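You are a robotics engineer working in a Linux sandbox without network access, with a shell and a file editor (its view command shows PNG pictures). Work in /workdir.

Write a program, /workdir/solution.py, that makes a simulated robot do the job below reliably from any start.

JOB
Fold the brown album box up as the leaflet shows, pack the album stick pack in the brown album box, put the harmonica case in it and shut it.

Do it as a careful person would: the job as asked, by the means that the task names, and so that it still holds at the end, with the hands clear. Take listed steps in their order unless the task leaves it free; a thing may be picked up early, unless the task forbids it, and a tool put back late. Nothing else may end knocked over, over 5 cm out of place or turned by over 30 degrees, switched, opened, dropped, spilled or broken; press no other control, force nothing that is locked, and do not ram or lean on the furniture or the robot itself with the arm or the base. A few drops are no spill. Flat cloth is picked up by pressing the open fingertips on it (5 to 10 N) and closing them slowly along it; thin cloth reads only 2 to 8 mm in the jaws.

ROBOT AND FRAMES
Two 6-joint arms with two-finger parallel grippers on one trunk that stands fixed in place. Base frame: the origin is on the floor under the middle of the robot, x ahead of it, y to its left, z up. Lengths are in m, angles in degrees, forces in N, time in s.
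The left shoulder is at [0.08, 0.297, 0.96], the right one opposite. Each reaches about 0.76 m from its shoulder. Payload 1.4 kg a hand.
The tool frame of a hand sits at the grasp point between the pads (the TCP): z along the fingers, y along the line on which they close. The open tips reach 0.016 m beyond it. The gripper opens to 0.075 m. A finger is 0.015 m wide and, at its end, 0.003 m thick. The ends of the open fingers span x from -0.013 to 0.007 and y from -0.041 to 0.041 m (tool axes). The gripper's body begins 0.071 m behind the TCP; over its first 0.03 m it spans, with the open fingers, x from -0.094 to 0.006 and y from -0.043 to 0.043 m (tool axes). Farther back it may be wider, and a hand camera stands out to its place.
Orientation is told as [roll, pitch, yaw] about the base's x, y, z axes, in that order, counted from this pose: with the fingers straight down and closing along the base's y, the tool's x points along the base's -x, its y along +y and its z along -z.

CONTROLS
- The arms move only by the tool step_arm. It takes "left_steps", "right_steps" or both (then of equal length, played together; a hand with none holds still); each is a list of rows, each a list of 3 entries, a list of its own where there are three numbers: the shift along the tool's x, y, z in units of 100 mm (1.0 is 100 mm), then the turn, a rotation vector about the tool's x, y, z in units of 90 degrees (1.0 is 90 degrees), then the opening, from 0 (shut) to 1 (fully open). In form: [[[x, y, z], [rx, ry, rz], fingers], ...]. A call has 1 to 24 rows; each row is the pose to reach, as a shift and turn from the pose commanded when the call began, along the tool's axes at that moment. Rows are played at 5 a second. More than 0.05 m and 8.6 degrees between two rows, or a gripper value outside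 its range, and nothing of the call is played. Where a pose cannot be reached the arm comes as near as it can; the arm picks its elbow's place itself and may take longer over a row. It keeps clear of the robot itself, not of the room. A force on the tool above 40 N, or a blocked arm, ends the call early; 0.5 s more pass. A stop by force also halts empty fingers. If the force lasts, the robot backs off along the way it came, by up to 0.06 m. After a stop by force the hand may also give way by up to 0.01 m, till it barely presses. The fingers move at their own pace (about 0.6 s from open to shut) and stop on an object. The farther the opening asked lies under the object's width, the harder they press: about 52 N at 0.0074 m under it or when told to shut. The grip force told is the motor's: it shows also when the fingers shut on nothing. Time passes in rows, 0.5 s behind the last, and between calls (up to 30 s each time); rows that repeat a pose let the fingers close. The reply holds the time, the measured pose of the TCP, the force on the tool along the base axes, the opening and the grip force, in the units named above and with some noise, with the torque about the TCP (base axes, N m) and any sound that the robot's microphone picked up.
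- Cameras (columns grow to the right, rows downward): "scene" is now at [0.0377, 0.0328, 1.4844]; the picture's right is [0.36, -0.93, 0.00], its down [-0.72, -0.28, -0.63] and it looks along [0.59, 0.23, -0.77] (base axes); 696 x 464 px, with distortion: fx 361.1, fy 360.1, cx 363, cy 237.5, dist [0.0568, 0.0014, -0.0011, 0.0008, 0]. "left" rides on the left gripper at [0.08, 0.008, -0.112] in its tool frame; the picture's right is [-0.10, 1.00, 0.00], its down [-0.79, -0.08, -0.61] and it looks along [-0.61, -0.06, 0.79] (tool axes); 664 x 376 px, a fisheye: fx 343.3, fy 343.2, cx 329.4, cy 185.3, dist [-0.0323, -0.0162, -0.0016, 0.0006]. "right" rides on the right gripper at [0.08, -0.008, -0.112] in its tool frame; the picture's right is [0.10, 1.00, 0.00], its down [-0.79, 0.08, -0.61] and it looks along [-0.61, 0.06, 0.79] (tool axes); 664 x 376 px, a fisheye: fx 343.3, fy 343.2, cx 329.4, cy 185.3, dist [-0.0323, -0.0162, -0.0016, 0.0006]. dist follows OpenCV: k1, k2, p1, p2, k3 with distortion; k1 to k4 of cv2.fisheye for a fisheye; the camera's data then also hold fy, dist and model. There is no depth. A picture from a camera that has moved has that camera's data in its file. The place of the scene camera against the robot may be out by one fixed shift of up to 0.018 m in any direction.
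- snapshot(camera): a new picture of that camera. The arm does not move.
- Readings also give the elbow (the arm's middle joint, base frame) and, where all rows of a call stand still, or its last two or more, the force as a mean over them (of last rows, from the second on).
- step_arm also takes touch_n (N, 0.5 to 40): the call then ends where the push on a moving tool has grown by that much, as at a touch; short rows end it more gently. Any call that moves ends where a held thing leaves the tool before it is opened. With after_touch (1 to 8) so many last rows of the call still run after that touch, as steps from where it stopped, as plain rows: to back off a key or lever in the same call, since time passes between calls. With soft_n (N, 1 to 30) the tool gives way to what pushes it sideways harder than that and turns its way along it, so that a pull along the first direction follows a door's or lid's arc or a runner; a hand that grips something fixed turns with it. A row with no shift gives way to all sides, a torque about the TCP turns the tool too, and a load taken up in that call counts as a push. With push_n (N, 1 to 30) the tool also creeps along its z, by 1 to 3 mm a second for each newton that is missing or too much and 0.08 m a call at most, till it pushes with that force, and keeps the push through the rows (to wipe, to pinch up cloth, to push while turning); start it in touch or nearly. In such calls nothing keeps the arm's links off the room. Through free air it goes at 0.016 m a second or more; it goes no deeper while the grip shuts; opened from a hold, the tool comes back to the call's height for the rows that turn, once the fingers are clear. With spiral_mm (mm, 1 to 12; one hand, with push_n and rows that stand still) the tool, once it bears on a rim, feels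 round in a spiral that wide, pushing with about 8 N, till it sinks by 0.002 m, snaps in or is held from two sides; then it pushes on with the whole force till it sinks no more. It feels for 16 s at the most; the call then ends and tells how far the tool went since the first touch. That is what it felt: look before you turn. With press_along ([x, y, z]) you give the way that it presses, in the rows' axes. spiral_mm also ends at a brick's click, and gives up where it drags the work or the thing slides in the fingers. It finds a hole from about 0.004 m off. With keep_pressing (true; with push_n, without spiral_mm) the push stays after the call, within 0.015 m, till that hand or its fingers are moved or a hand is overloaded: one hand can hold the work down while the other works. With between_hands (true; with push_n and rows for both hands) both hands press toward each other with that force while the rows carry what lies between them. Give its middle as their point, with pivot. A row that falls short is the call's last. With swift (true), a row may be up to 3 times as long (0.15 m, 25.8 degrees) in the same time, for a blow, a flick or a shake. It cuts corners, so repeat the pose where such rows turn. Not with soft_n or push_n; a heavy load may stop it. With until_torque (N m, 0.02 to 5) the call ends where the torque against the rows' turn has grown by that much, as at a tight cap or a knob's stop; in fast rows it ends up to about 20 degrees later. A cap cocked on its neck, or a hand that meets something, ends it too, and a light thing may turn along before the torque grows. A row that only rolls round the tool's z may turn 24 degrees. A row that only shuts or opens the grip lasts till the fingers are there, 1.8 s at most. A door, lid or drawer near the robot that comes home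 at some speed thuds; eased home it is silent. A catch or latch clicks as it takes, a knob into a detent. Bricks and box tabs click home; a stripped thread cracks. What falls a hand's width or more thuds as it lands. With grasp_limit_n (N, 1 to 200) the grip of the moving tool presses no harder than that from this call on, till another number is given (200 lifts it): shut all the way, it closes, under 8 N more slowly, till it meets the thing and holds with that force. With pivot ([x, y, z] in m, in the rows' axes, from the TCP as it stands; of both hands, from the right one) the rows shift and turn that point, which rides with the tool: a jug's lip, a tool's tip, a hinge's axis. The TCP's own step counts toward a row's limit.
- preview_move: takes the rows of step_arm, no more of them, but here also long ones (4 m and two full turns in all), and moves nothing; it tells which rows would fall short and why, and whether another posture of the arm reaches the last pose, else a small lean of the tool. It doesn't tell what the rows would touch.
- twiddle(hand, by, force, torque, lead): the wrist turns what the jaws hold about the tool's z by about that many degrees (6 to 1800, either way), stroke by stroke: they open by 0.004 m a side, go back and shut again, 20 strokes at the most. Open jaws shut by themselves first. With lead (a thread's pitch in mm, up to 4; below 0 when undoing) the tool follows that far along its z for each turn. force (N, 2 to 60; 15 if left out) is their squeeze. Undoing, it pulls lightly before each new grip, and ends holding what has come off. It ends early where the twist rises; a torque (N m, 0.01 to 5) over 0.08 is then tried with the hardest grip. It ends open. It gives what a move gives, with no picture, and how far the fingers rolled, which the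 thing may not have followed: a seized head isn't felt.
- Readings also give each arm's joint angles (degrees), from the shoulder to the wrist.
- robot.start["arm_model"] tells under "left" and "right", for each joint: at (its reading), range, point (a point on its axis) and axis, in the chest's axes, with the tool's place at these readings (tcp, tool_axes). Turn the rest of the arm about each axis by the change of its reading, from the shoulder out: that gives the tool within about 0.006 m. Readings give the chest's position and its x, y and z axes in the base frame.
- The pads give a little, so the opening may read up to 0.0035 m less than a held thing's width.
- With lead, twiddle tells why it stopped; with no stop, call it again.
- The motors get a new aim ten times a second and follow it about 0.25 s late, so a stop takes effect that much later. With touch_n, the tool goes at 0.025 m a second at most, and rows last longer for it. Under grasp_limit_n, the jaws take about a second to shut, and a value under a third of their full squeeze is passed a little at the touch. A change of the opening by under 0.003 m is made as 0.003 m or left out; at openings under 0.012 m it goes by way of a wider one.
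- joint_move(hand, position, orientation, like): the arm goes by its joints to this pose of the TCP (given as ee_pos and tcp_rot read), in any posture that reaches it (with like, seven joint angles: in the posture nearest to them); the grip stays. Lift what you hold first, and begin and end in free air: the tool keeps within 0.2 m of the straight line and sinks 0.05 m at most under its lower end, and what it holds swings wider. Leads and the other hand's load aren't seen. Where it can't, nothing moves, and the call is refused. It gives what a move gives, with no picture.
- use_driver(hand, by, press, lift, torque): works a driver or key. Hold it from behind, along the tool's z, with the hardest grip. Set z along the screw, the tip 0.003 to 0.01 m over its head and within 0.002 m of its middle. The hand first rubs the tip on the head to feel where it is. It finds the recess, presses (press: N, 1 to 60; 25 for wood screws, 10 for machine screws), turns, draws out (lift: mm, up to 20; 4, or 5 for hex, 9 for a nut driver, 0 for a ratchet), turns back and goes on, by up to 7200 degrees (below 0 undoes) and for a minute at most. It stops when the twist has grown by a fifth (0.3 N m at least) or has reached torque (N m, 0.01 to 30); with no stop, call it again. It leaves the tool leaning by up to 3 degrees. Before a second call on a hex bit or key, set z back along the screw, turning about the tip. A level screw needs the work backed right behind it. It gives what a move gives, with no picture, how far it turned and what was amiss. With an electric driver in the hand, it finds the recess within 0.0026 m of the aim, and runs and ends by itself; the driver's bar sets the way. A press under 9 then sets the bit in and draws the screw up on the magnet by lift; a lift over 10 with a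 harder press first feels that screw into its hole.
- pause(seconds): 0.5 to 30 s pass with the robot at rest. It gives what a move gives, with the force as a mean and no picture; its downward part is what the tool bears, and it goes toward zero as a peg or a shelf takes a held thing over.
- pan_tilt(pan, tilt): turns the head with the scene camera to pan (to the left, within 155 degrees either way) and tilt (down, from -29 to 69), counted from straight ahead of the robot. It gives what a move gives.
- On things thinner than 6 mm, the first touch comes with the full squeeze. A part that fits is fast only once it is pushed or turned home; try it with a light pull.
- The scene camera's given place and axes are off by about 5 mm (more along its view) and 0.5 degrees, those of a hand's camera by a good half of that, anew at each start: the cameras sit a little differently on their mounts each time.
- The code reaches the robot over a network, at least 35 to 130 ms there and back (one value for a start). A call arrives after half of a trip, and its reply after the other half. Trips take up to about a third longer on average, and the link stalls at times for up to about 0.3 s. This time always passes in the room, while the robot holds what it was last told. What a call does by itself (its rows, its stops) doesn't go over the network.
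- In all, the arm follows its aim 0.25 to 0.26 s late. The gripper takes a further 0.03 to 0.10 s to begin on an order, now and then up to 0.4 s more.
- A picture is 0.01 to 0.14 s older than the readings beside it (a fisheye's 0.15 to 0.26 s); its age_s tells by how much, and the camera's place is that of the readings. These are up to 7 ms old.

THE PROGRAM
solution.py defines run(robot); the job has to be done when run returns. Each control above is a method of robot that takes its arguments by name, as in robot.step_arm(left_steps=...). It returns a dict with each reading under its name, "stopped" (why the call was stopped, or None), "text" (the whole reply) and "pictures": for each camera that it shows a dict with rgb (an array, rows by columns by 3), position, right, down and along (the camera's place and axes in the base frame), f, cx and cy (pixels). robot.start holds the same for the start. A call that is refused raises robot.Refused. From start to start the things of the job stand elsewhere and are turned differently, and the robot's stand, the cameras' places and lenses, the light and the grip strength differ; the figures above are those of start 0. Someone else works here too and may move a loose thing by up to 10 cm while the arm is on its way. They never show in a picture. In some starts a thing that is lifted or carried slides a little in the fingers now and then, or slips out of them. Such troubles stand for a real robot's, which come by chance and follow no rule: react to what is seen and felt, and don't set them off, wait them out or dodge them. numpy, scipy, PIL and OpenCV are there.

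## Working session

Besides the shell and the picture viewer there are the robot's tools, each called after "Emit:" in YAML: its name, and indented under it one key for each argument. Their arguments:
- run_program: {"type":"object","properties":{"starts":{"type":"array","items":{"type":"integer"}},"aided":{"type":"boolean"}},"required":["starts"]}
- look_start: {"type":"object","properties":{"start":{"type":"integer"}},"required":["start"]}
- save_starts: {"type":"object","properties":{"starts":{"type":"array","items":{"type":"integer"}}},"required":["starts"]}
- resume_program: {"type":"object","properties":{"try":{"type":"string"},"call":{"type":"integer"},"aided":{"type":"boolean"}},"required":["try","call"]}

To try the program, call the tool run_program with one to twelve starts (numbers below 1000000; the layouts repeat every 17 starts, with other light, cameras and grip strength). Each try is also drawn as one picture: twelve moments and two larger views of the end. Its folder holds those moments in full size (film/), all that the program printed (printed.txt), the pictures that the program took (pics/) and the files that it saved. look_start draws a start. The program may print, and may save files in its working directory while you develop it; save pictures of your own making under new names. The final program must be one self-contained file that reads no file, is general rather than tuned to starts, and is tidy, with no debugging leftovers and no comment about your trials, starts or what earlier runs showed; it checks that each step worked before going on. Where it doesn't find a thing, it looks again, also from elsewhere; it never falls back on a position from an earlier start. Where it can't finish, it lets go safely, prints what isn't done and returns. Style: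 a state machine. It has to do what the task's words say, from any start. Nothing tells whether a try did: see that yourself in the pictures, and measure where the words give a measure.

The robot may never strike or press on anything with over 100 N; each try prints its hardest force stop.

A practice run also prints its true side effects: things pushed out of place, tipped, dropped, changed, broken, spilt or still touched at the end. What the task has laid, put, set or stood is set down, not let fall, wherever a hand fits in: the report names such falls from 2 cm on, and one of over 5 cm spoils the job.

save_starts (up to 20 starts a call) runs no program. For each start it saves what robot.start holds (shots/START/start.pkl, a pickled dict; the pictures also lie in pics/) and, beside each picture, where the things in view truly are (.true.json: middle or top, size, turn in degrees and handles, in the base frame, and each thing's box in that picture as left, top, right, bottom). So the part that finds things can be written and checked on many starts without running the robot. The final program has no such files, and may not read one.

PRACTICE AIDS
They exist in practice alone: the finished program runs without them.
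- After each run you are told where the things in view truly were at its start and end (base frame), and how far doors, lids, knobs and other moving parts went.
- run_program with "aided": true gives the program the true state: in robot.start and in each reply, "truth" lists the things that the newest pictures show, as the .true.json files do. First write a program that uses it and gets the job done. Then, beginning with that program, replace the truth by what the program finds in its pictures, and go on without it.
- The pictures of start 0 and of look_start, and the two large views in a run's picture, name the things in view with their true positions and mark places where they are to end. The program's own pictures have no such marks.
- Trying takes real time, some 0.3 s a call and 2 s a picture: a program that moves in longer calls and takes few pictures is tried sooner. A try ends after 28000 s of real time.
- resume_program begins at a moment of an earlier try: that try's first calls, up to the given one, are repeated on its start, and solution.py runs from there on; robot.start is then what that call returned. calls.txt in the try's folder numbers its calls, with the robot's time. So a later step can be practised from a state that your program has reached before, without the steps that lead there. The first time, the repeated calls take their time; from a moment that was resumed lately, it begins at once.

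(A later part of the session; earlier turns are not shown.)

View /tmp/m.png

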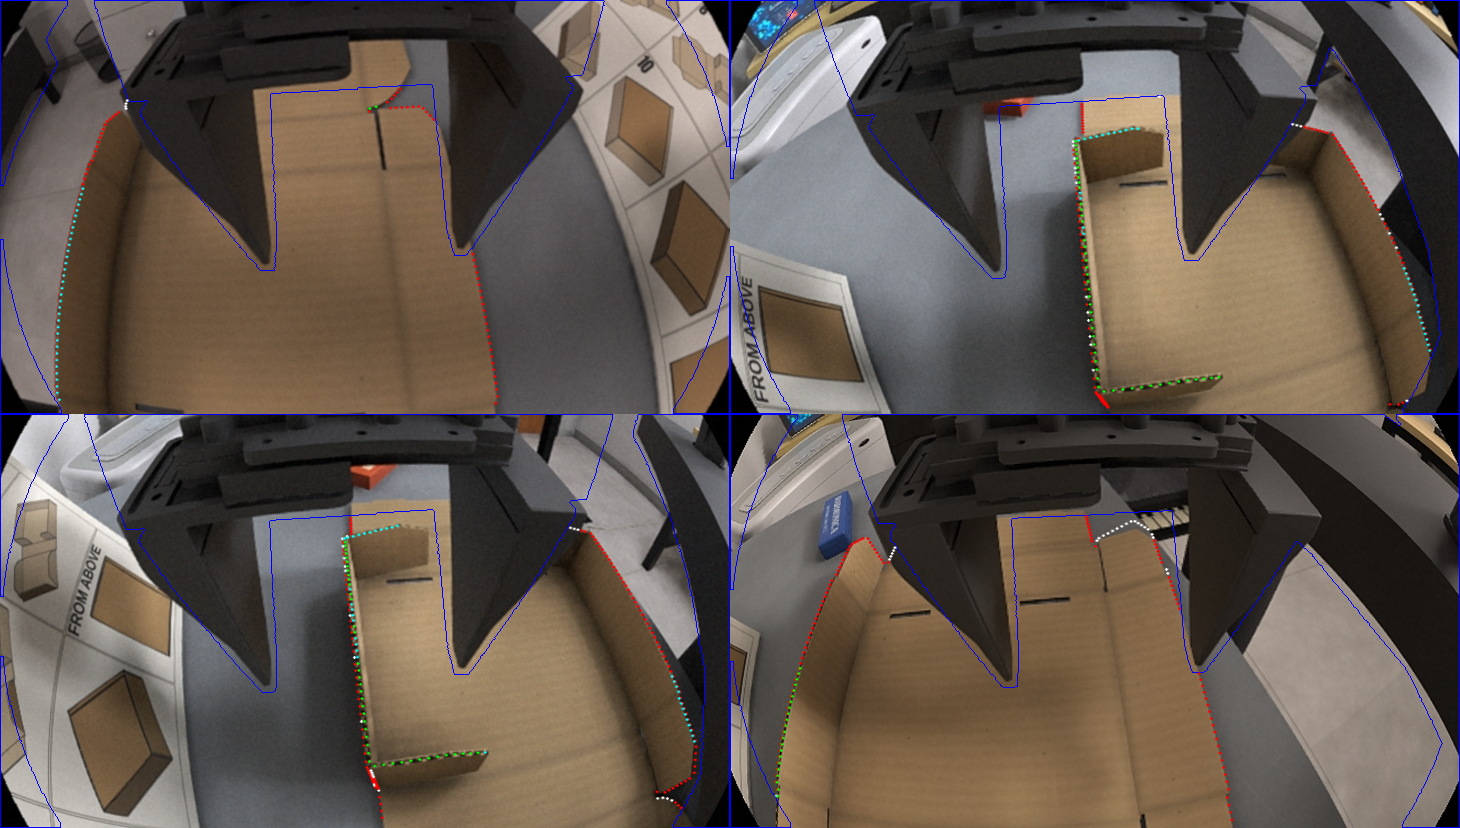

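```bash
cd /workdir/dev; sed -n 1,22p src/10_geom.py; cat > e1.py <<'E'
from ed import *
# vision
cut('35_find.py','def scan_crease','def find_table_and_leaflet','''def scan_crease(belief, view, x, crease, low, high):
    """Tries a crease's angles against the picture; gives the states with the likeliest, the best first."""
    camera, moving = belief.camera(view, x)[0], carried_by(crease)
    still, scores = np.zeros(view.card.shape, np.uint8), []
    for i, slab in enumerate(CARD.slabs(belief.frames(x))):
        if i not in moving:
            paint_hull(still, camera, slab)
    flutes = np.minimum(view.flutes, 0.2) * (1 - view.blind)
    states = [belief.bent(x, {crease: angle}) for angle in np.arange(low, high + 1, 2.5)]
    for frames in map(belief.frames, states):
        slabs, mask = CARD.slabs(frames), still.copy()
        for i in moving:
            paint_hull(mask, camera, slabs[i])
        _, pixels, normals = CARD.rims(frames, camera, moving)
        beside = np.maximum(sample(flutes, pixels + normals * 6), sample(flutes, pixels - normals * 6))
        scores.append(view.card[mask > 0].sum() + 400 * (sample(flutes, pixels) - beside).sum())
    tops = ndimage.maximum_filter1d(scores, 5)
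    return [states[i] for i in np.argsort(scores)[::-1] if scores[i] == tops[i]][:2]


def fit_from(belief, view, x, unsure):
    """Fits the card from this state on; gives the fit's merit, which is its share less a toll for going far."""
    trial, box = belief.copy(), belief.part["box"]
    for crease in unsure:
        trial.reset(belief.slot(crease), x[belief.slot(crease)], 6)
    trial.loosen(box, np.maximum(abs(x - belief.x)[box] - (8, 8, 3), 0))
    x, cov, share = trial.fit_card(view, x, (10, 6, 3, 3) if view.name != "scene" else (5, 3, 3))
    return Fit(share - np.clip(np.linalg.norm((x - belief.x)[box] * (1, 1, 3)) / 1000 - 0.01, 0, 0.06), x, cov)


def best_fit(belief, view, unsure, span, turn):
    """The best of the fits that begin where the card should be, and where its shadow lies best."""
    unfolded, best = belief.bent(belief.x, {crease: low for crease, (low, _) in unsure.items()}), Fit(0, None, None)
    for x, slid in [(belief.x, True), (belief.x, False)] + [(unfolded, True)] * bool(unsure):
        x = overlay_card(belief, view, x, span, turn) if slid else x
        for crease, limits in unsure.items():
            x = scan_crease(belief, view, x, crease, *limits)[0]
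        fits = [fit_from(belief, view, overlay_card(belief, view, x, 0.01, 0) if slid and unsure else x, unsure)]
        for crease, limits in unsure.items():
            x, slot = max(fits, key=merit).x, belief.slot(crease)
            fits += [fit_from(belief, view, other, unsure) for other in scan_crease(belief, view, x, crease, *limits)
                     if abs(other[slot] - x[slot]) > 5]
        best = max([best] + fits, key=merit)
        if best.merit > 0.93:
            break
    return best


def locate(belief, view, unsure=None, span=0.03, turn=4):
    """Brings the belief into line with a picture; `unsure` gives the range of each crease that may be anywhere in it."""
    return belief.adopt(best_fit(belief, view, unsure or {}, span, turn))


def best_guess(belief, view, guesses, span, turn):
    """Locates the card from each of several guesses at its creases, and keeps what fits best."""
    fits = []
    for guess in guesses:
        trial = belief.copy()
        trial.x = belief.bent(belief.x, {crease: likely for crease, (_, likely, _) in guess.items()})
        fits.append(best_fit(trial, view, {crease: (low, high) for crease, (low, _, high) in guess.items()}, span, turn))
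        if fits[-1].merit > 0.96:
            break
    return belief.adopt(max(fits, key=merit))


''')
edit('30_est.py',("""class Belief:
""","""Fit = namedtuple("Fit", "merit x cov")
merit = attrgetter("merit")


class Belief:
"""),("""    # -- the card

""","""    def copy(self):
        twin = copy(self)
        twin.x, twin.cov = self.x.copy(), self.cov.copy()
        return twin

    def adopt(self, fit):
        \"\"\"Takes a fit over if it is good enough; tells whether it was.\"\"\"
        if fit.merit > 0.62:
            self.x, self.cov = fit.x, fit.cov
        return fit.merit > 0.62

    # -- the card

"""),("""    def reset(self, index, value, spread):""","""    def bent(self, x, angles):
        x = x.copy()
        x[[self.slot(crease) for crease in angles]] = list(angles.values())
        return x

    def reset(self, index, value, spread):"""),
("""            for edges, seek, image, least in ((CARD.contours, step_along, view.brown, 0.05),
                                              (CARD.rims, ridge_along, view.flutes, 0.05)):
                which, pixels, normals = edges(frames, camera)
                shift, ok = seek(image, view.blind, pixels, normals, reach, least)
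""","""            for edges, seek, image, plain in ((CARD.contours, step_along, view.brown, 1),
                                              (CARD.rims, ridge_along, view.flutes, 0.3)):
                which, pixels, normals = edges(frames, camera)
                shift, ok = seek(image, view.blind, pixels, normals, reach, 0.05)
"""),("""                expected += (sample(view.blind, pixels) == 0).sum()""","""                expected += ok.sum() + plain * (~ok & (sample(view.blind, pixels) == 0)).sum()"""))
edit('10_geom.py',("from functools import","from collections import namedtuple\nfrom copy import copy\nfrom functools import"),("from itertools import product\n","from itertools import product\nfrom operator import attrgetter\n"))
E
python3 e1.py; python3 - <<'E'
s=open('/workdir/dev/dbg.py').read()
s=s.replace("""_fit = Belief.fit_card
def _fit_card(self, *a):
    r = _fit(self, *a); D['share'] = r[2]; return r
Belief.fit_card = _fit_card
""","""_adopt = Belief.adopt
def _adopted(self, fit): D['share'] = fit.merit; D['fit'] = fit; return _adopt(self, fit)
Belief.adopt = _adopted
_guess = best_guess
def best_guess(belief, view, guesses, span, turn):
    dump_view(view, 'g', x=belief.x.copy(), cov=belief.cov.copy(), mount=belief.mount, guesses=guesses, span=span, turn=turn)
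    ok = _guess(belief, view, guesses, span, turn); A = belief.angles()
    P('%d GUESS %s %s %.2f' % (D['n'], view.name[0], 'ok' if ok else 'FAIL', D['share']), ' '.join('%s=%.0f/%.0f' % (short(k), A[k], tangles(D['T']).get(k, -99)) for k in guesses[0]), belief.box); return ok
""")
open('/workdir/dev/dbg.py','w').write(s)
s=open('/workdir/dev/vv.py').read()
a=s.index("        b,v,d=load_view(spec); keep={}"); b=s.index("    W=max")
s=s[:a]+"""        b,v,d=load_view(spec); lib.D['T']=d['T']; lib.D['fresh']=d['fresh']
        lib.best_guess(b,v,d['guesses'],d['span'],d['turn']) if 'guesses' in d else lib.locate(b,v,d['unsure'],d['span'],d['turn'])
        ims.append(overlay(b,v,sc,lib.D['fit'].x))
"""+s[b:]
open('/workdir/dev/vv.py','w').write(s)
E
cat > tv.py <<'E'
# tv.py globs... : re-runs locate on saved views and lists the doubtful ones
from vv import *
import time,multiprocessing as mp
cv2.setNumThreads(1)
def one(path):
    run,name=path.split('/')[-2:]; b,v,d=load_view(run.replace('_start','_')+':'+name[:-4]); lib.D['T']=T=d['T']; lib.D['fresh']=d['fresh']; t=time.process_time()
    ok=lib._locate(b,v,d['unsure'],d['span'],d['turn']); A=b.angles()
    tr={TN[k]:T[k]['now'] for k in T if k in TN}
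    err={k:(round(A[k]),round(tr[k])) for k in d['unsure'] if k in tr and abs(A[k]-tr[k])>4}
    return run,name[:-4],lib.D['share'],ok,(b.box-truepose(T)) if 'box' in d['fresh'] else None,err,time.process_time()-t
if __name__=='__main__':
    paths=sorted(p for g in sys.argv[1:] for p in glob.glob(f'/workdir/runs/{g}/v*.pkl'))
    R=mp.Pool(2).map(one,paths,4); med={}
    for r in R:
        if r[4] is not None: med.setdefault(r[0],[]).append(r[4])
    print('n',len(R),'share pct',np.percentile([r[2] for r in R],[2,5,10,25,50]).round(2).tolist(),'cpu',np.percentile([r[6] for r in R],[50,90,100]))
    for r in R:
        e=None if r[4] is None else r[4]-np.median(med[r[0]],0)
        if r[2]<0.8 or r[5] or e is not None and abs(e*(1,1,3)).max()>9: print(r[0],r[1],'%.2f'%r[2],e,r[5] or '')
E
./mk.sh; export OMP_NUM_THREADS=1 OPENBLAS_NUM_THREADS=1; time python3 tv.py '073_*'
```

```text
import re
from functools import cached_property
from itertools import product

import cv2
import numpy as np
from scipy import ndimage
from scipy.optimize import least_squares
from scipy.sparse import csr_matrix
from scipy.sparse.csgraph import dijkstra
from scipy.spatial import cKDTree
from scipy.spatial.distance import cdist

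# Lengths in the base frame are metres, those on the card are millimetres, angles are degrees.
TABLE = 0.74
EX, EY, EZ = np.eye(3)
RAD = np.pi / 180


# ---------------------------------------------------------------- rotations and cameras

def unit(v):
n 299 share pct [0.61, 0.76, 0.8, 0.85, 0.91] cpu [1.  3.5 6.3]
073_start10 v0091 0.76 [ 0.7 -2.6 -0. ] 
073_start10 v0207 0.85 [16.3 -6.2  0.4] 
073_start10 v0216 0.28 [ 43.6 -31.    6.4] {'front ear R': (85, 1)}
073_start10 v0248 0.67 [2.  2.2 0.8] 
073_start10 v0270 0.77 [-1.6  0.4  0.6] 
073_start10 v0277 0.78 [-2.2  0.8  0.4] 
073_start10 v0336 0.59 [-11.3  14.2   0.3] {'front': (90, 0)}
073_start10 v0338 0.61 [-11.3  14.2   0.3] {'front': (90, 0)}
073_start10 v0340 0.61 [-11.3  14.2   0.3] {'front': (90, 0)}
073_start10 v0343 0.69 [-5.5  7.7  0.6] {'front': (26, 0)}
073_start13 v0007 0.98 [12.  -0.2 -0.1] 
073_start13 v0009 0.99 [10.2  1.3 -0.3] 
073_start13 v0011 0.98 [ 9.7  1.  -0.2] 
073_start13 v0013 1.00 [11.8  0.6 -0.1] 
073_start13 v0121 0.78 [-3.8 -3.9  0.3] 
073_start13 v0131 0.76 [-5.  -2.9  0.4] 
073_start13 v0133 0.78 [-6.1 -2.3  0.1] 
073_start13 v0152 0.95 [ 2.  -0.8 -0.1] {'front ear L': (94, 82)}
073_start13 v0301 0.80 [0.9 0.5 0. ] 
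073_start13 v0315 0.77 [ 1.1  0.6 -0.1] 
073_start13 v0335 0.77 [0.5 0.8 0. ] 
073_start13 v0358 0.79 [ 0.6 -0.   0.1] 
073_start13 v0397 0.76 [1.1 0.8 0.2] 
073_start13 v0404 0.75 [ 1.1  0.3 -0.1] 
073_start13 v0443 0.00 [-133.4  223.4    0.1] {'lid': (60, 0)}
073_start13 v0445 0.05 [-133.4  223.4    0.1] {'lid': (60, 0)}
073_start13 v0454 0.09 [ 74.7 244.8 -45.2] {'back': (5, -10), 'lid': (15, -10)}
073_start2 v0067 0.77 [ 1.1 -0.2 -0. ] 
073_start2 v0121 0.80 [ 0.   1.2 -0.3] 
073_start2 v0143 0.97 [ 0.9  0.6 -0.1] {'front ear L': (91, 83)}
073_start2 v0168 0.79 [-1.2 -0.3 -0.6] 
073_start2 v0201 0.91 [-0.9 -0.6 -0. ] {'back ear R': (112, 90)}
073_start4 v0257 0.69 [ 2.4 -1.7  0.7] {'front': (29, 0)}
073_start9 v0170 0.75 [-2.7 -0.9  0.1] 
073_start9 v0312 0.80 [ 0.5 -0.1 -0.1] 
073_start9 v0354 0.74 [0.2 1.7 0. ] 
073_start9 v0518 0.79 [ 0.2 -1.2 -0.1] 
073_start9 v0525 0.71 [ 0.9 -1.1  0. ] 
073_start9 v0583 0.87 [2.2 0.2 0.4] {'lid': (75, 95), 'flap': (103, 85)}
073_start9 v0592 0.62 [-2.1  1.6  0.8] {'back': (3, 88), 'lid': (0, 95), 'flap': (95, 85)}
real	4m18.203s
user	7m58.817s
sys	0m3.875s
```

```bash
cd /workdir/dev; wc -l src/*.py dbg.py; cat src/60_plan.py
```

```text
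   173 src/10_geom.py
   147 src/20_card.py
   306 src/30_est.py
   222 src/35_find.py
   207 src/40_arm.py
   224 src/50_strokes.py
   361 src/55_strokes.py
   192 src/60_plan.py
   155 src/65_bench.py
   374 src/70_job.py
   150 dbg.py
  2511 total


# ---------------------------------------------------------------- where the box must lie and how the hands get there

def hand_balls(p, R, width):
    """Middles and radii of balls that fill the hand at one or many poses; the first two are its fingertips."""
    w = width / 2
    balls = np.array([(x, s * y, z, r) for x, y, z, r in (
        (0, w + 0.002, 0.009, 0.007), (-0.035, w + 0.004, -0.03, 0.012), (-0.07, 0.025, -0.09, 0.03),
        (-0.015, 0.025, -0.09, 0.028)) for s in (1, -1)] + [(0.08, 0, -0.12, 0.032), (-0.044, 0, -0.17, 0.05)])
    return p[..., None, :] + balls[:, :3] @ np.swapaxes(R, -1, -2), balls[:, 3]


def turned(points, angles):
    """The points, turned about the vertical by each of the angles."""
    c, s = (f(angles).reshape(-1, *[1] * (points.ndim - 1)) for f in (cos, sin))
    x, y, z = np.moveaxis(points, -1, 0)
    return np.stack([c * x - s * y, s * x + c * y, z + 0 * c], -1)


class Site:
    """The table, the leaflet that stands on it and the robot's own platform."""

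    AMPLE = 25      # mm or degrees of room, more than which is no better

    def __init__(self, table, leaflet):
        self.table, self.leaflet = table, leaflet

    def clearance(self, points):
        x, y, z = np.moveaxis(self.leaflet.local(points), -1, 0)
        leaflet = np.max([0.451 * z - 0.892 * x, 0.976 * (x - 0.193) + 0.217 * z, abs(y) - 0.21, z - 0.265], 0)
        return np.minimum(leaflet, np.maximum(points[..., 0] - PLATFORM[1][0], points[..., 2] - PLATFORM[1][2]))

    def inside_edge(self, points):
        return (TABLE_SIZE / 2 - abs(self.table.local(points)[..., :2])).min(-1)

    def footing(self, boxes):
        """How far the box's base is from the table's edge at each of these places."""
        base = turned(rectangle(2 * HALF_X, 2 * HALF_Y) / 1000, boxes[:, 2]) + boxes[:, None] * (0.001, 0.001, 0)
        return self.inside_edge(base).min(1)

    def room(self, hand, poses, boxes=((0, 0, 0),)):
        """The least room that an arm has at these poses, when they are turned and shifted by each of `boxes`."""
        boxes = np.array(boxes, float)
        shift, least = boxes[:, None] * (0.001, 0.001, 0), self.AMPLE
        for pose in poses:
            sent = [pose.tcp, pose.tcp + pose.push / 250] if np.linalg.norm(pose.push) > 5 else [pose.tcp]
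            p = turned(np.array(sent), boxes[:, 2]) + shift
            R = np.swapaxes(turned(pose.R.T, boxes[:, 2]), 1, 2)[:, None].repeat(len(sent), 1)
            middles, radii = hand_balls(p, R, pose.width)
            clear = self.clearance(middles[:, 0]) - radii
            if len(sent) > 1:
                clear = np.minimum(clear, np.maximum(*(middles[:, 1] - PLATFORM[1])[..., ::2].T).T - radii + 0.01)
            if pose.push[2] < 0:
                clear[:, :2] = np.minimum(clear[:, :2], self.inside_edge(middles[:, 0, :2]))
            least = np.minimum(least, np.minimum(joint_room(hand, p, R).min(1), clear.min(1) * 1000))
        return least


class Role:
    """A hand's part in a step, with all the ways in which it can be played."""

    def __init__(self, hands, kind, *choices):
        frames = CARD.frames((0, 0, 0), {"side L": 88, "side R": 88})
        self.strokes = {((hand, way),): kind(frames, *way) for hand, way in product(hands, product(*choices))}
        self.chart = None

    def ratings(self, site, boxes):
        """For each cast of hands and ways, how well it goes with the box lying at each of these places."""
        rated = {}
        for cast, stroke in self.strokes.items():
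            room = site.room(cast[0][0], stroke.outline, boxes)
            rated[cast] = room - stroke.cost * np.clip(room / 20, 0, 0.7)
        return rated

    def best(self, site, boxes):
        """The rating and the cast that do best with the box at all of these places."""
        return max(((rating.min(), cast) for cast, rating in self.ratings(site, boxes).items()), key=lambda r: r[0])


class Duet(Role):
    """Two roles that are played together, by ways in which the hands keep clear of each other."""

    WRIST = np.array([(-0.043, 0, -0.1), (-0.044, 0, -0.17)]), np.array([0.055, 0.078])     # what the robot keeps apart

    def __init__(self, first, second):
        self.roles, self.chart = (first, second), None
        count = len(next(iter(first.strokes.values())).duet)        # the first may join in for the last poses only
        gaps = [self.gaps(*([[balls(pose) for pose in stroke.duet[-count:]] for stroke in role.strokes.values()]
                            for role in self.roles)) for balls in (self.hand, self.wrist)]
        self.room = dict(zip(product(first.strokes, second.strokes), np.minimum(*gaps).ravel()))

    @staticmethod
    def hand(pose):
        return np.c_[hand_balls(pose.tcp, pose.R, pose.width)]

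    def wrist(self, pose):
        return np.c_[pose.tcp + pose.push / 400 + self.WRIST[0] @ pose.R.T, self.WRIST[1]]

    @staticmethod
    def gaps(first, second):
        a, b = np.array(first)[:, None, :, :, None], np.array(second)[None, :, :, None]
        return (np.linalg.norm((a - b)[..., :3], axis=-1) - (a + b)[..., 3]).min((2, 3, 4)) * 1000

    def ratings(self, site, boxes):
        first, second = (role.ratings(site, boxes) for role in self.roles)
        return {a + b: np.minimum(np.minimum(first[a], second[b]), room) + (first[a] + second[b]).clip(0) / 40
                for (a, b), room in self.room.items() if room > 5}


class Relay(Role):
    """Two duets in a row, through which the second hand keeps to its way."""

    def __init__(self, first, then, throughout):
        self.duets, self.chart = (Duet(first, throughout), Duet(then, throughout)), None

    def ratings(self, site, boxes):
        first, then = (duet.ratings(site, boxes) for duet in self.duets)
        sequels = {}
        for (_, kept), rating in then.items():
            sequels[kept] = np.maximum(sequels.get(kept, rating), rating)
        return {cast: np.minimum(rating, sequels[cast[1]]) + (rating + sequels[cast[1]]).clip(0) / 80
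                for cast, rating in first.items() if cast[1] in sequels}

    def sequel(self, site, box, kept):
        """The best way for the first hand's second role."""
        rated = self.duets[1].ratings(site, [box])
        return max((cast for cast in rated if cast[1] == kept), key=lambda cast: rated[cast].min())[0][1]


class Planner:
    """Chooses places for the box from which as many steps as possible can be done."""

    def __init__(self, site, box):
        self.site = site
        boxes = np.array(list(product(np.arange(280, 620, 20.0), np.arange(-120, 320, 20.0),
                                      box[2] + np.arange(-54, 55, 6))))
        self.boxes = boxes[self.fit(boxes, CARD.frames((0, 0, 0), dict.fromkeys(CREASES[:3] + ["side L", "side R"], 90)),
                                    []) > 0]

    def fit(self, boxes, frames, items):
        """How far the card is, in mm, from the things on the table and from tipping off it."""
        chart, corners = Chart((0, 0), 0.45, 0.003), np.vstack(CARD.slabs(frames))
        apart = cv2.distanceTransform(1 - chart.fill(CARD.slabs(frames)).astype(np.uint8), cv2.DIST_L2, 5) * chart.cell
        foot = [(x, y, 0) for x in (0, 0.06, 0.12, 0.19) for y in np.linspace(-0.21, 0.21, 15)]
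        things = np.vstack([self.site.leaflet.world(foot)] + [item.corners()[::2] for item in items])
        shift = boxes[:, None] * (0.001, 0.001, 0)
        local = np.einsum("nki,nji->nkj", things - shift, turned(np.eye(3), boxes[:, 2]))
        clear = sample(apart, local[..., :2] / chart.cell + chart.count).min(1)
        nearest = (turned(corners, boxes[:, 2]) + shift)[..., 0].min(1) - 0.05
        return np.min([clear, self.site.footing(boxes), nearest], 0) * 1000

    def chart(self, role):
        if role.chart is None:
            role.chart = np.max(list(role.ratings(self.site, self.boxes).values()), 0)
        return role.chart

    def route(self, steps, box, angles, items):
        """A way to slide the box to the place that is best for these steps, and how well the first goes there."""
        frames, scale = CARD.frames((0, 0, 0), angles), (1, 1, 3.3)
        fit = self.fit(self.boxes, frames, items)
        least = min(self.fit(np.array([box]), frames, items)[0] - 2, 4)

        def line(a, b):
            return np.linspace(a, b, 2 + int(np.linalg.norm((b - a) * scale) / 20))

        def is_free(a, b):
            return self.fit(line(a, b), frames, items).min() >= least

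        free = fit > 6
        boxes, value = np.vstack([self.boxes[free], box]), 0
        apart = cdist(boxes * scale, boxes * scale).astype(np.float32)
        for step in steps[::-1]:
            rating = self.chart(step)[free]
            worth = np.interp(rating, (0, 8, 18), (-150, -8, 0)) + value
            value = np.maximum(worth, (worth - 15 - apart[:-1, :-1] / 15).max(1, initial=-1e6))
        links = np.where(apart < 36, apart + 0.01, 0)
        links[-1] = links[:, -1] = 0
        for i in np.argsort(apart[-1, :-1])[:30]:
            links[-1, i] = (apart[-1, i] + 0.01) * is_free(box, boxes[i])
        lengths, before = dijkstra(csr_matrix(links), indices=len(boxes) - 1, return_predecessors=True)
        worth = worth + np.minimum(fit[free], 24) / 4 - lengths[:-1] / 15
        if not np.isfinite(worth).any():
            return [box], -1
        chain = [np.argmax(worth)]
        while before[chain[-1]] >= 0:
            chain.append(before[chain[-1]])
        promised, way = rating[chain[0]], [box]
        while len(chain) > 1:
            k = next((k for k, i in enumerate(chain[:-1]) if is_free(way[-1], boxes[i])), len(chain) - 2)
            way, chain = way + list(line(way[-1], boxes[chain[k]])[1:]), chain[:k + 1]
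        return way, promised
```

```bash
cd /workdir/dev; cat src/65_bench.py src/40_arm.py
```

```text
# ---------------------------------------------------------------- the robot at its table

class Trouble(Exception):
    """A step cannot be finished."""


class Bench:
    """Looking, moving the hands through free air and sliding the box."""

    def __init__(self, robot):
        self.rig = Rig(robot)
        self.belief, self.arms = self.rig.belief, self.rig.arms
        self.site = self.planner = None
        self.loose = []         # the items that still lie on the table
        self.unsure = {}        # the range in which each crease may be that was worked since the last look
        self.watcher = None     # the arm that took the last look, if nothing was touched since

    def angle(self, crease):
        return self.belief.angles()[crease]

    def obstacles(self, but=None):
        """Points on the tops of the things on the table."""
        return np.vstack([CARD.points(self.belief.frames(), slice(1, None, 9))]
                         + [item.top() for item in self.loose if item is not but])

    def leeway(self, p, R, width, but=None):
        """How far a hand at these poses is, in mm, from the things on the table."""
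        middles, radii = hand_balls(p, R, width)
        apart = middles[..., None, :] - self.obstacles(but)
        apart[..., 2] = np.maximum(apart[..., 2], 0)
        return (np.minimum(np.linalg.norm(apart, axis=-1).min(-1), self.site.clearance(middles)) - radii).min(-1) * 1000

    def headroom(self, arm, p, R, width):
        """How far a hand at these poses is, in mm, from the table, the things on it and the other hand."""
        other = next(a for a in self.arms.values() if a is not arm)
        (middles, radii), (others, sizes) = hand_balls(p, R, width), hand_balls(*other.tool(), other.width)
        apart = (np.linalg.norm(middles[..., None, :] - others, axis=-1) - sizes).min(-1)
        return np.minimum(self.leeway(p, R, width),
                          (np.minimum(apart, middles[..., 2] - TABLE) - 0.02 - radii).min(-1) * 1000)

    def travel(self, arm, pose):
        """Takes a hand to a pose by the lowest way that is clear."""
        def links(pose, up=0.0, back=0.0):
            home = unit((ROOT[arm.hand] - pose.tcp) * (1, 1, 0))
            q = self.belief.link_angles(arm.hand, pose.tcp + EZ * up + home * back, pose.R)[0]
            return np.clip(q, JOINT_LOW + (1, 1, 18, 1, 1, 1), JOINT_HIGH - 1)

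        here, rated = arm.here(), []
        for up, back in ((0, 0), (0.03, 0), (0.07, 0.01), (0.12, 0.04), (0.17, 0.08)):
            path = [links(here), links(here, up, back), links(pose, up, back), links(pose)]
            path = path if up else path[::3]
            samples = np.vstack([np.linspace(a, b, 3 + joint_rows(arm.hand, a, b)) for a, b in zip(path, path[1:])])
            p, R = (np.array(part) for part in zip(*[self.belief.true_link(arm.hand, q) for q in samples]))
            room = self.headroom(arm, p, R, max(pose.width, arm.width)) if self.site else np.full(2, 99)
            rated.append((min(room.min() - min(room[0] - 4, room[-1] - 4, 30), 0), -up, path))
            if rated[-1][0] == 0:
                break
        return arm.swing(max(rated, key=lambda r: r[:2])[2], pose.aim)

    def park(self, arm):
        heading = 56 * np.sign(ROOT[arm.hand][1])
        pose = Pose(ROOT[arm.hand] + (*polar(0.27, heading), 0.06), facing(heading, 15), FULL_OPEN)
        if np.linalg.norm(arm.here().at - pose.at) > 0.04:
            self.travel(arm, pose)

    def call_on(self, *hands):
        """Parks the hand that is not needed; gives the first of those that are."""
        for hand, arm in self.arms.items():
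            if hand not in hands:
                self.park(arm)
        return self.arms[hands[0]]

    def touched(self, **unsure):
        """Notes that the card was handled, and between which angles these creases may now stand."""
        self.watcher = None
        self.belief.loosen(self.belief.part["box"], (4, 4, 2))
        for crease, angle in self.belief.angles().items():
            self.belief.loosen(self.belief.slot(crease), 1.5 if abs(angle) > 3 else 0.2)
        for crease, (low, likely, high) in unsure.items():
            self.belief.reset(self.belief.slot(crease), likely, 4)
            self.unsure[crease] = (low, high)

    def glance(self, arm, span=0.03, turn=4):
        """Measures the card with a hand's camera where it is; tells whether it was found."""
        found = locate(self.belief, self.rig.view(arm.hand), self.unsure, span, turn)
        if found:
            self.watcher, self.unsure = arm, {}
        return found

    def look(self, arm, pose):
        """Measures the card with a hand's camera at this pose; where that fails, from higher up and with the head's."""
        if self.watcher is arm and np.linalg.norm(arm.here().tcp - pose.tcp) < 0.025 \
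                and np.linalg.norm(rotvec(arm.here().R.T @ pose.R)) < 12:
            return
        self.belief.loosen(self.belief.part["box"], (1, 1, 0.3))
        for up, span, turn in ((0, 0.03, 4), (0.04, 0.06, 12), (0.08, 0.12, 32)):
            self.travel(arm, pose.but(at=pose.at + EZ * up))
            if self.glance(arm, span, turn):
                return
        self.call_on(arm.hand)
        self.park(arm)
        if not locate(self.belief, self.rig.view("scene"), self.unsure, 0.15, 60):
            raise Trouble("the box is not found as it should be")
        self.travel(arm, pose)
        self.unsure = {}

    def get_ready(self, arm, kind, way):
        """Looks at the card from where a stroke begins; gives that stroke."""
        self.look(arm, kind(self.belief.frames(), *way).outline[0])
        return kind(self.belief.frames(), *way)

    def walls(self):
        """The sides that stand high enough to be taken hold of."""
        return [side for side in ("side L", "side R") if self.angle(side) > 65]

    def slide_box(self, route):
        """Slides the box along a route, as far as one grip takes it."""
        role = Role(ROOT, WallHolder, self.walls(), *WallHolder.WAYS)
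        for count in range(len(route), 1, -1):
            rating, ((hand, way),) = role.best(self.site, route[:count])
            if rating > 4:
                break
        else:
            raise Trouble("the box is out of reach")
        arm = self.call_on(hand)
        grip = self.get_ready(arm, WallHolder, way)
        if np.linalg.norm((self.belief.box - route[0]) * (1, 1, 3)) > 25:
            return
        grip.take(arm)
        stops = route[:count] + np.linspace(self.belief.box - route[0], 0, count)
        grips = [WallHolder(CARD.frames(stop, self.belief.angles()), *way) for stop in stops[1:]]
        arm.glide(*[grip.pose(0) for grip in grips], speed=0.1, spin=30, dwell=2)
        grips[-1].leave(arm)
        self.belief.reset(self.belief.part["box"], stops[-1], (5, 5, 4))
        self.touched()
        self.get_ready(arm, WallHolder, way)

    def route_for(self, steps):
        return self.planner.route(steps, self.belief.box, self.belief.angles(), self.loose)

    def make_room(self, steps):
        """Slides the box, if need be, till the first of the steps can be done; gives each role's arm and way."""
        for tried in range(6):
            rating, cast = steps[0].best(self.site, [self.belief.box])
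            rating = min(rating, max(self.site.footing(self.belief.box[None])[0] * 1000 + 12, 1))
            route, promised = self.route_for(steps) if rating < 7 and self.walls() else (None, -1)
            if rating >= 7 or rating > 0 and (tried > 2 or promised < rating + 4):
                self.call_on(*[hand for hand, _ in cast])
                return [(self.arms[hand], way) for hand, way in cast]
            if promised < 3:
                break
            self.slide_box(route)
        raise Trouble("there is no place for the box where the hands can work on it")


# ---------------------------------------------------------------- moving the arms

class Pose:
    """A point of the tool at a place, with the tool's axes, its opening and the push that it is to give."""

    def __init__(self, at, R, width, point=TIP, push=(0, 0, 0), twist=(0, 0, 0), aim=None):
        self.at, self.R, self.width, self.point = np.asarray(at, float), R, width, np.asarray(point, float)
        self.push, self.twist = np.asarray(push, float), np.asarray(twist, float)
        self.aim = width if aim is None else aim        # the opening that is asked for

    @property
    def tcp(self):
        return self.at - self.R @ self.point

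    def but(self, **changes):
        fields = dict(vars(self), aim=None) if "width" in changes else vars(self)
        return Pose(**{**fields, **changes})

    def towards(self, other, k):
        mixed = {name: value + (getattr(other, name) - value) * k for name, value in vars(self).items()}
        return Pose(**{**mixed, "R": self.R @ rot(rotvec(self.R.T @ other.R) * k)})


def row_count(a, b):
    """The number of rows that the step from one command to another takes."""
    return int(max(np.linalg.norm(b[0] - a[0]) / 0.047, np.linalg.norm(rotvec(a[1].T @ b[1])) / 8.3)) + 1


def joint_rows(hand, a, b):
    """The number of rows for an even move between two sets of joint angles."""
    poses = [forward(hand, q) for q in np.linspace(a, b, 7)]
    return int(6 * max(max(np.linalg.norm(v[0] - u[0]) / 0.043, np.linalg.norm(rotvec(u[1].T @ v[1])) / 7.8)
                       for u, v in zip(poses, poses[1:]))) + 1


def between(a, b, count):
    turn = rotvec(a[1].T @ b[1])
    return [(a[0] + (b[0] - a[0]) * k, a[1] @ rot(turn * k), b[2]) for k in np.arange(1, count + 1) / count]


class Arm:
    """Turns true poses into commands that allow for the soft joints and their friction."""

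    def __init__(self, hand, rig):
        self.hand, self.rig = hand, rig
        self.stiction = np.array([0.15, 0.3, 0.35, 0.45, 0.45, 0.3])
        self.command = self.read()
        self.opening = min(FULL_OPEN, self.width)
        self.drift, self.load = np.zeros(6), np.zeros(6)      # which way each joint last moved, and its load
        self.goal, self.lead = None, np.zeros(3)              # the last pose asked for, and how far beyond it aims
        self.doubt = 0.0                                      # how unsure the command is, since a call was cut short

    def read(self):
        return np.array(self.rig.reply[self.hand + "_ee_pos"]), from_rpy(self.rig.reply[self.hand + "_tcp_rot"])

    @property
    def q(self):
        return inverse(self.hand, *self.read())[0]

    @property
    def width(self):
        return self.rig.reply[self.hand + "_gripper_width"]

    def friction(self, q, load=0):
        return self.stiction + 0.07 * abs(gravity_torque(self.hand, q) + load) / STIFFNESS

    def strain(self):
        return inverse(self.hand, *self.command)[0] - self.q

    def state(self):
        q = self.q
        lag = np.clip((self.strain() + self.load / STIFFNESS) / self.friction(q, self.load), -1, 1)
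        return q, lag, self.load, self.width

    def tool(self):
        return self.rig.belief.true_tool(self.hand, *self.state()[:3])

    def here(self, point=TIP):
        p, R = self.tool()
        return Pose(p + R @ point, R, self.width, point, aim=self.opening)

    def felt(self, point=TIP):
        """The push that the tool gives at this point, from how far the joints trail their commands."""
        q = self.q
        p, R, points, axes = forward(self.hand, q)
        friction = self.friction(q, self.load)
        lever = np.cross(axes, p + R @ point - points) / (STIFFNESS * friction)[:, None]
        return np.linalg.lstsq(lever, self.strain() / friction - self.drift, rcond=None)[0]

    def motor_angles(self, pose):
        """The readings at which the tool truly has this pose, and the load on the joints there."""
        belief = self.rig.belief
        q = belief.link_angles(self.hand, pose.tcp, pose.R)[0]
        p, R, points, axes = forward(self.hand, q)
        load = -(np.cross(axes, p + R @ pose.point - points) @ pose.push + axes @ pose.twist)
        return q - belief.link_error(self.hand, q, 0, load), load

    def plan(self, way, speed, spin):
        """Commands, five a second, along straight lines from the last goal through the poses of `way`."""
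        last = self.goal or self.here(way[0].point)
        before, rows = self.motor_angles(last)[0], []
        for goal in way:
            goal = goal.but(at=goal.at + self.lead)
            count = max(np.linalg.norm(goal.at - last.at) / speed, np.linalg.norm(rotvec(last.R.T @ goal.R)) / spin,
                        np.linalg.norm(goal.push - last.push) / 14, 0.01)
            count = int(np.ceil(count * 5))
            for k in range(1, count + 1):
                pose = last.towards(goal, k / count)
                q, self.load = self.motor_angles(pose)
                self.drift = np.clip(self.drift + (q - before) / 0.1, -1, 1)
                give = self.drift * (self.friction(q, self.load) + Belief.PLAY) - self.load / STIFFNESS
                row = (*forward(self.hand, q + give)[:2], pose.aim)
                rows += between(rows[-1], row, row_count(rows[-1], row)) if rows else [row]
                before = q
            last = goal
        self.goal = last
        return rows

    def glide(self, *way, **options):
        return self.rig.move({self: way}, **options)

    def catch_up(self, goal, limit):
        """Aims the farther from now on, the more the hand trails this pose."""
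        short = goal.at - self.here(goal.point).at
        self.lead = np.clip(self.lead + 0.7 * unit(short) * max(np.linalg.norm(short) - 0.001, 0), -limit, limit)

    def swing(self, path, width):
        """Moves the links through these angles, in free air, and learns how much the joints stick and trail."""
        rows, before = [], path[0]
        for goal in path[1:]:
            for q in np.linspace(before, goal, joint_rows(self.hand, before, goal) + 1)[1:]:
                self.drift = np.clip(self.drift + (q - before) / 0.1, -1, 1)
                motors = q - self.rig.belief.link_error(self.hand, q, 0, 0)
                row = (*forward(self.hand, motors + self.drift * (self.friction(q) + Belief.PLAY))[:2], width)
                rows += between(rows[-1], row, row_count(rows[-1], row)) if rows else [row]
                before = q
        self.goal, self.lead, self.load = None, np.zeros(3), np.zeros(6)
        if not self.rig.play({self: rows + rows[-1:]}):
            return False
        excess, moved = self.strain() - self.drift * self.friction(self.q), abs(path[-1] - path[-2]) > 3
        self.stiction += 0.15 * (1 - self.doubt) * moved * np.clip(excess * self.drift, -0.3, 0.3)
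        self.stiction = np.maximum(self.stiction, 0.05)
        self.command = forward(self.hand, inverse(self.hand, *self.command)[0] - self.doubt * excess)[:2]
        self.doubt /= 1 + self.doubt
        return True


class Rig:
    """The robot with its latest readings."""

    def __init__(self, robot):
        self.robot, self.reply, self.clicks = robot, robot.start, 0
        self.belief = Belief(robot.start)
        self.arms = {hand: Arm(hand, self) for hand in ROOT}

    def call(self, control, **arguments):
        self.reply = {**self.reply, **getattr(self.robot, control)(**arguments)}
        self.clicks += "".join(re.findall("heard:.*", self.reply["text"])).count("click")
        return self.reply

    def play(self, plans, **options):
        """Sends planned commands; tells whether all of them were played."""
        length = max(len(rows) for rows in plans.values())
        plans = {arm: (rows + rows[-1:] * length)[:length] for arm, rows in plans.items()}
        for _ in range(length // 24 + 12):
            lead = max(row_count(arm.command, rows[0]) for arm, rows in plans.items())
            plans = {arm: between(arm.command, rows[0], lead) + rows[1:] for arm, rows in plans.items()}
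            steps = {}
            for arm, rows in plans.items():
                p0, R0 = arm.command
                steps[arm.hand + "_steps"] = [[((p - p0) @ R0 * 10).tolist(), (rotvec(R0.T @ R) / 90).tolist(),
                                               float(np.clip(aim / FULL_OPEN, 0, 1))] for p, R, aim in rows[:24]]
            reply = self.call("step_arm", **steps, **options)
            stop = reply["stopped"] or ""
            cut_short = stop or "out of reach" in reply["text"]
            for arm in self.arms.values() if stop else ():      # a stop leaves the resting arm slack too
                plans.setdefault(arm, [(*arm.command, arm.opening)] * len(rows))
            for arm, rows in plans.items():
                arm.command, arm.opening = (arm.read() if cut_short else rows[:24][-1][:2]), rows[:24][-1][2]
            if cut_short and "held thing" not in stop:
                for arm in plans:
                    arm.goal, arm.load, arm.doubt = None, np.zeros(6), 1.0
                return False
            done = int(re.search(r"row (\d+)", stop).group(1)) - 1 if stop else 24
            plans = {arm: rows[done:] for arm, rows in plans.items() if rows[done:]}
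            if not plans:
                return True
        return False

    def move(self, ways, speed=0.08, spin=35, dwell=0, **options):
        """Moves one or both hands through their poses."""
        plans = {arm: arm.plan(way, speed, spin) for arm, way in ways.items()}
        return self.play({arm: rows + rows[-1:] * dwell for arm, rows in plans.items()}, **options)

    def follow(self, goals, limit=0.025, **options):
        """Moves each hand to its pose, and lets it catch up from then on."""
        self.move({arm: [goal] for arm, goal in goals.items()}, **{"speed": 0.05, **options})
        for arm, goal in goals.items():
            arm.catch_up(goal, limit)

    def view(self, name):
        picture = self.call("snapshot", camera=name)["pictures"][name]
        view = View(name, picture, {hand: arm.state() for hand, arm in self.arms.items()})
        self.belief.admit(view)
        return view
```

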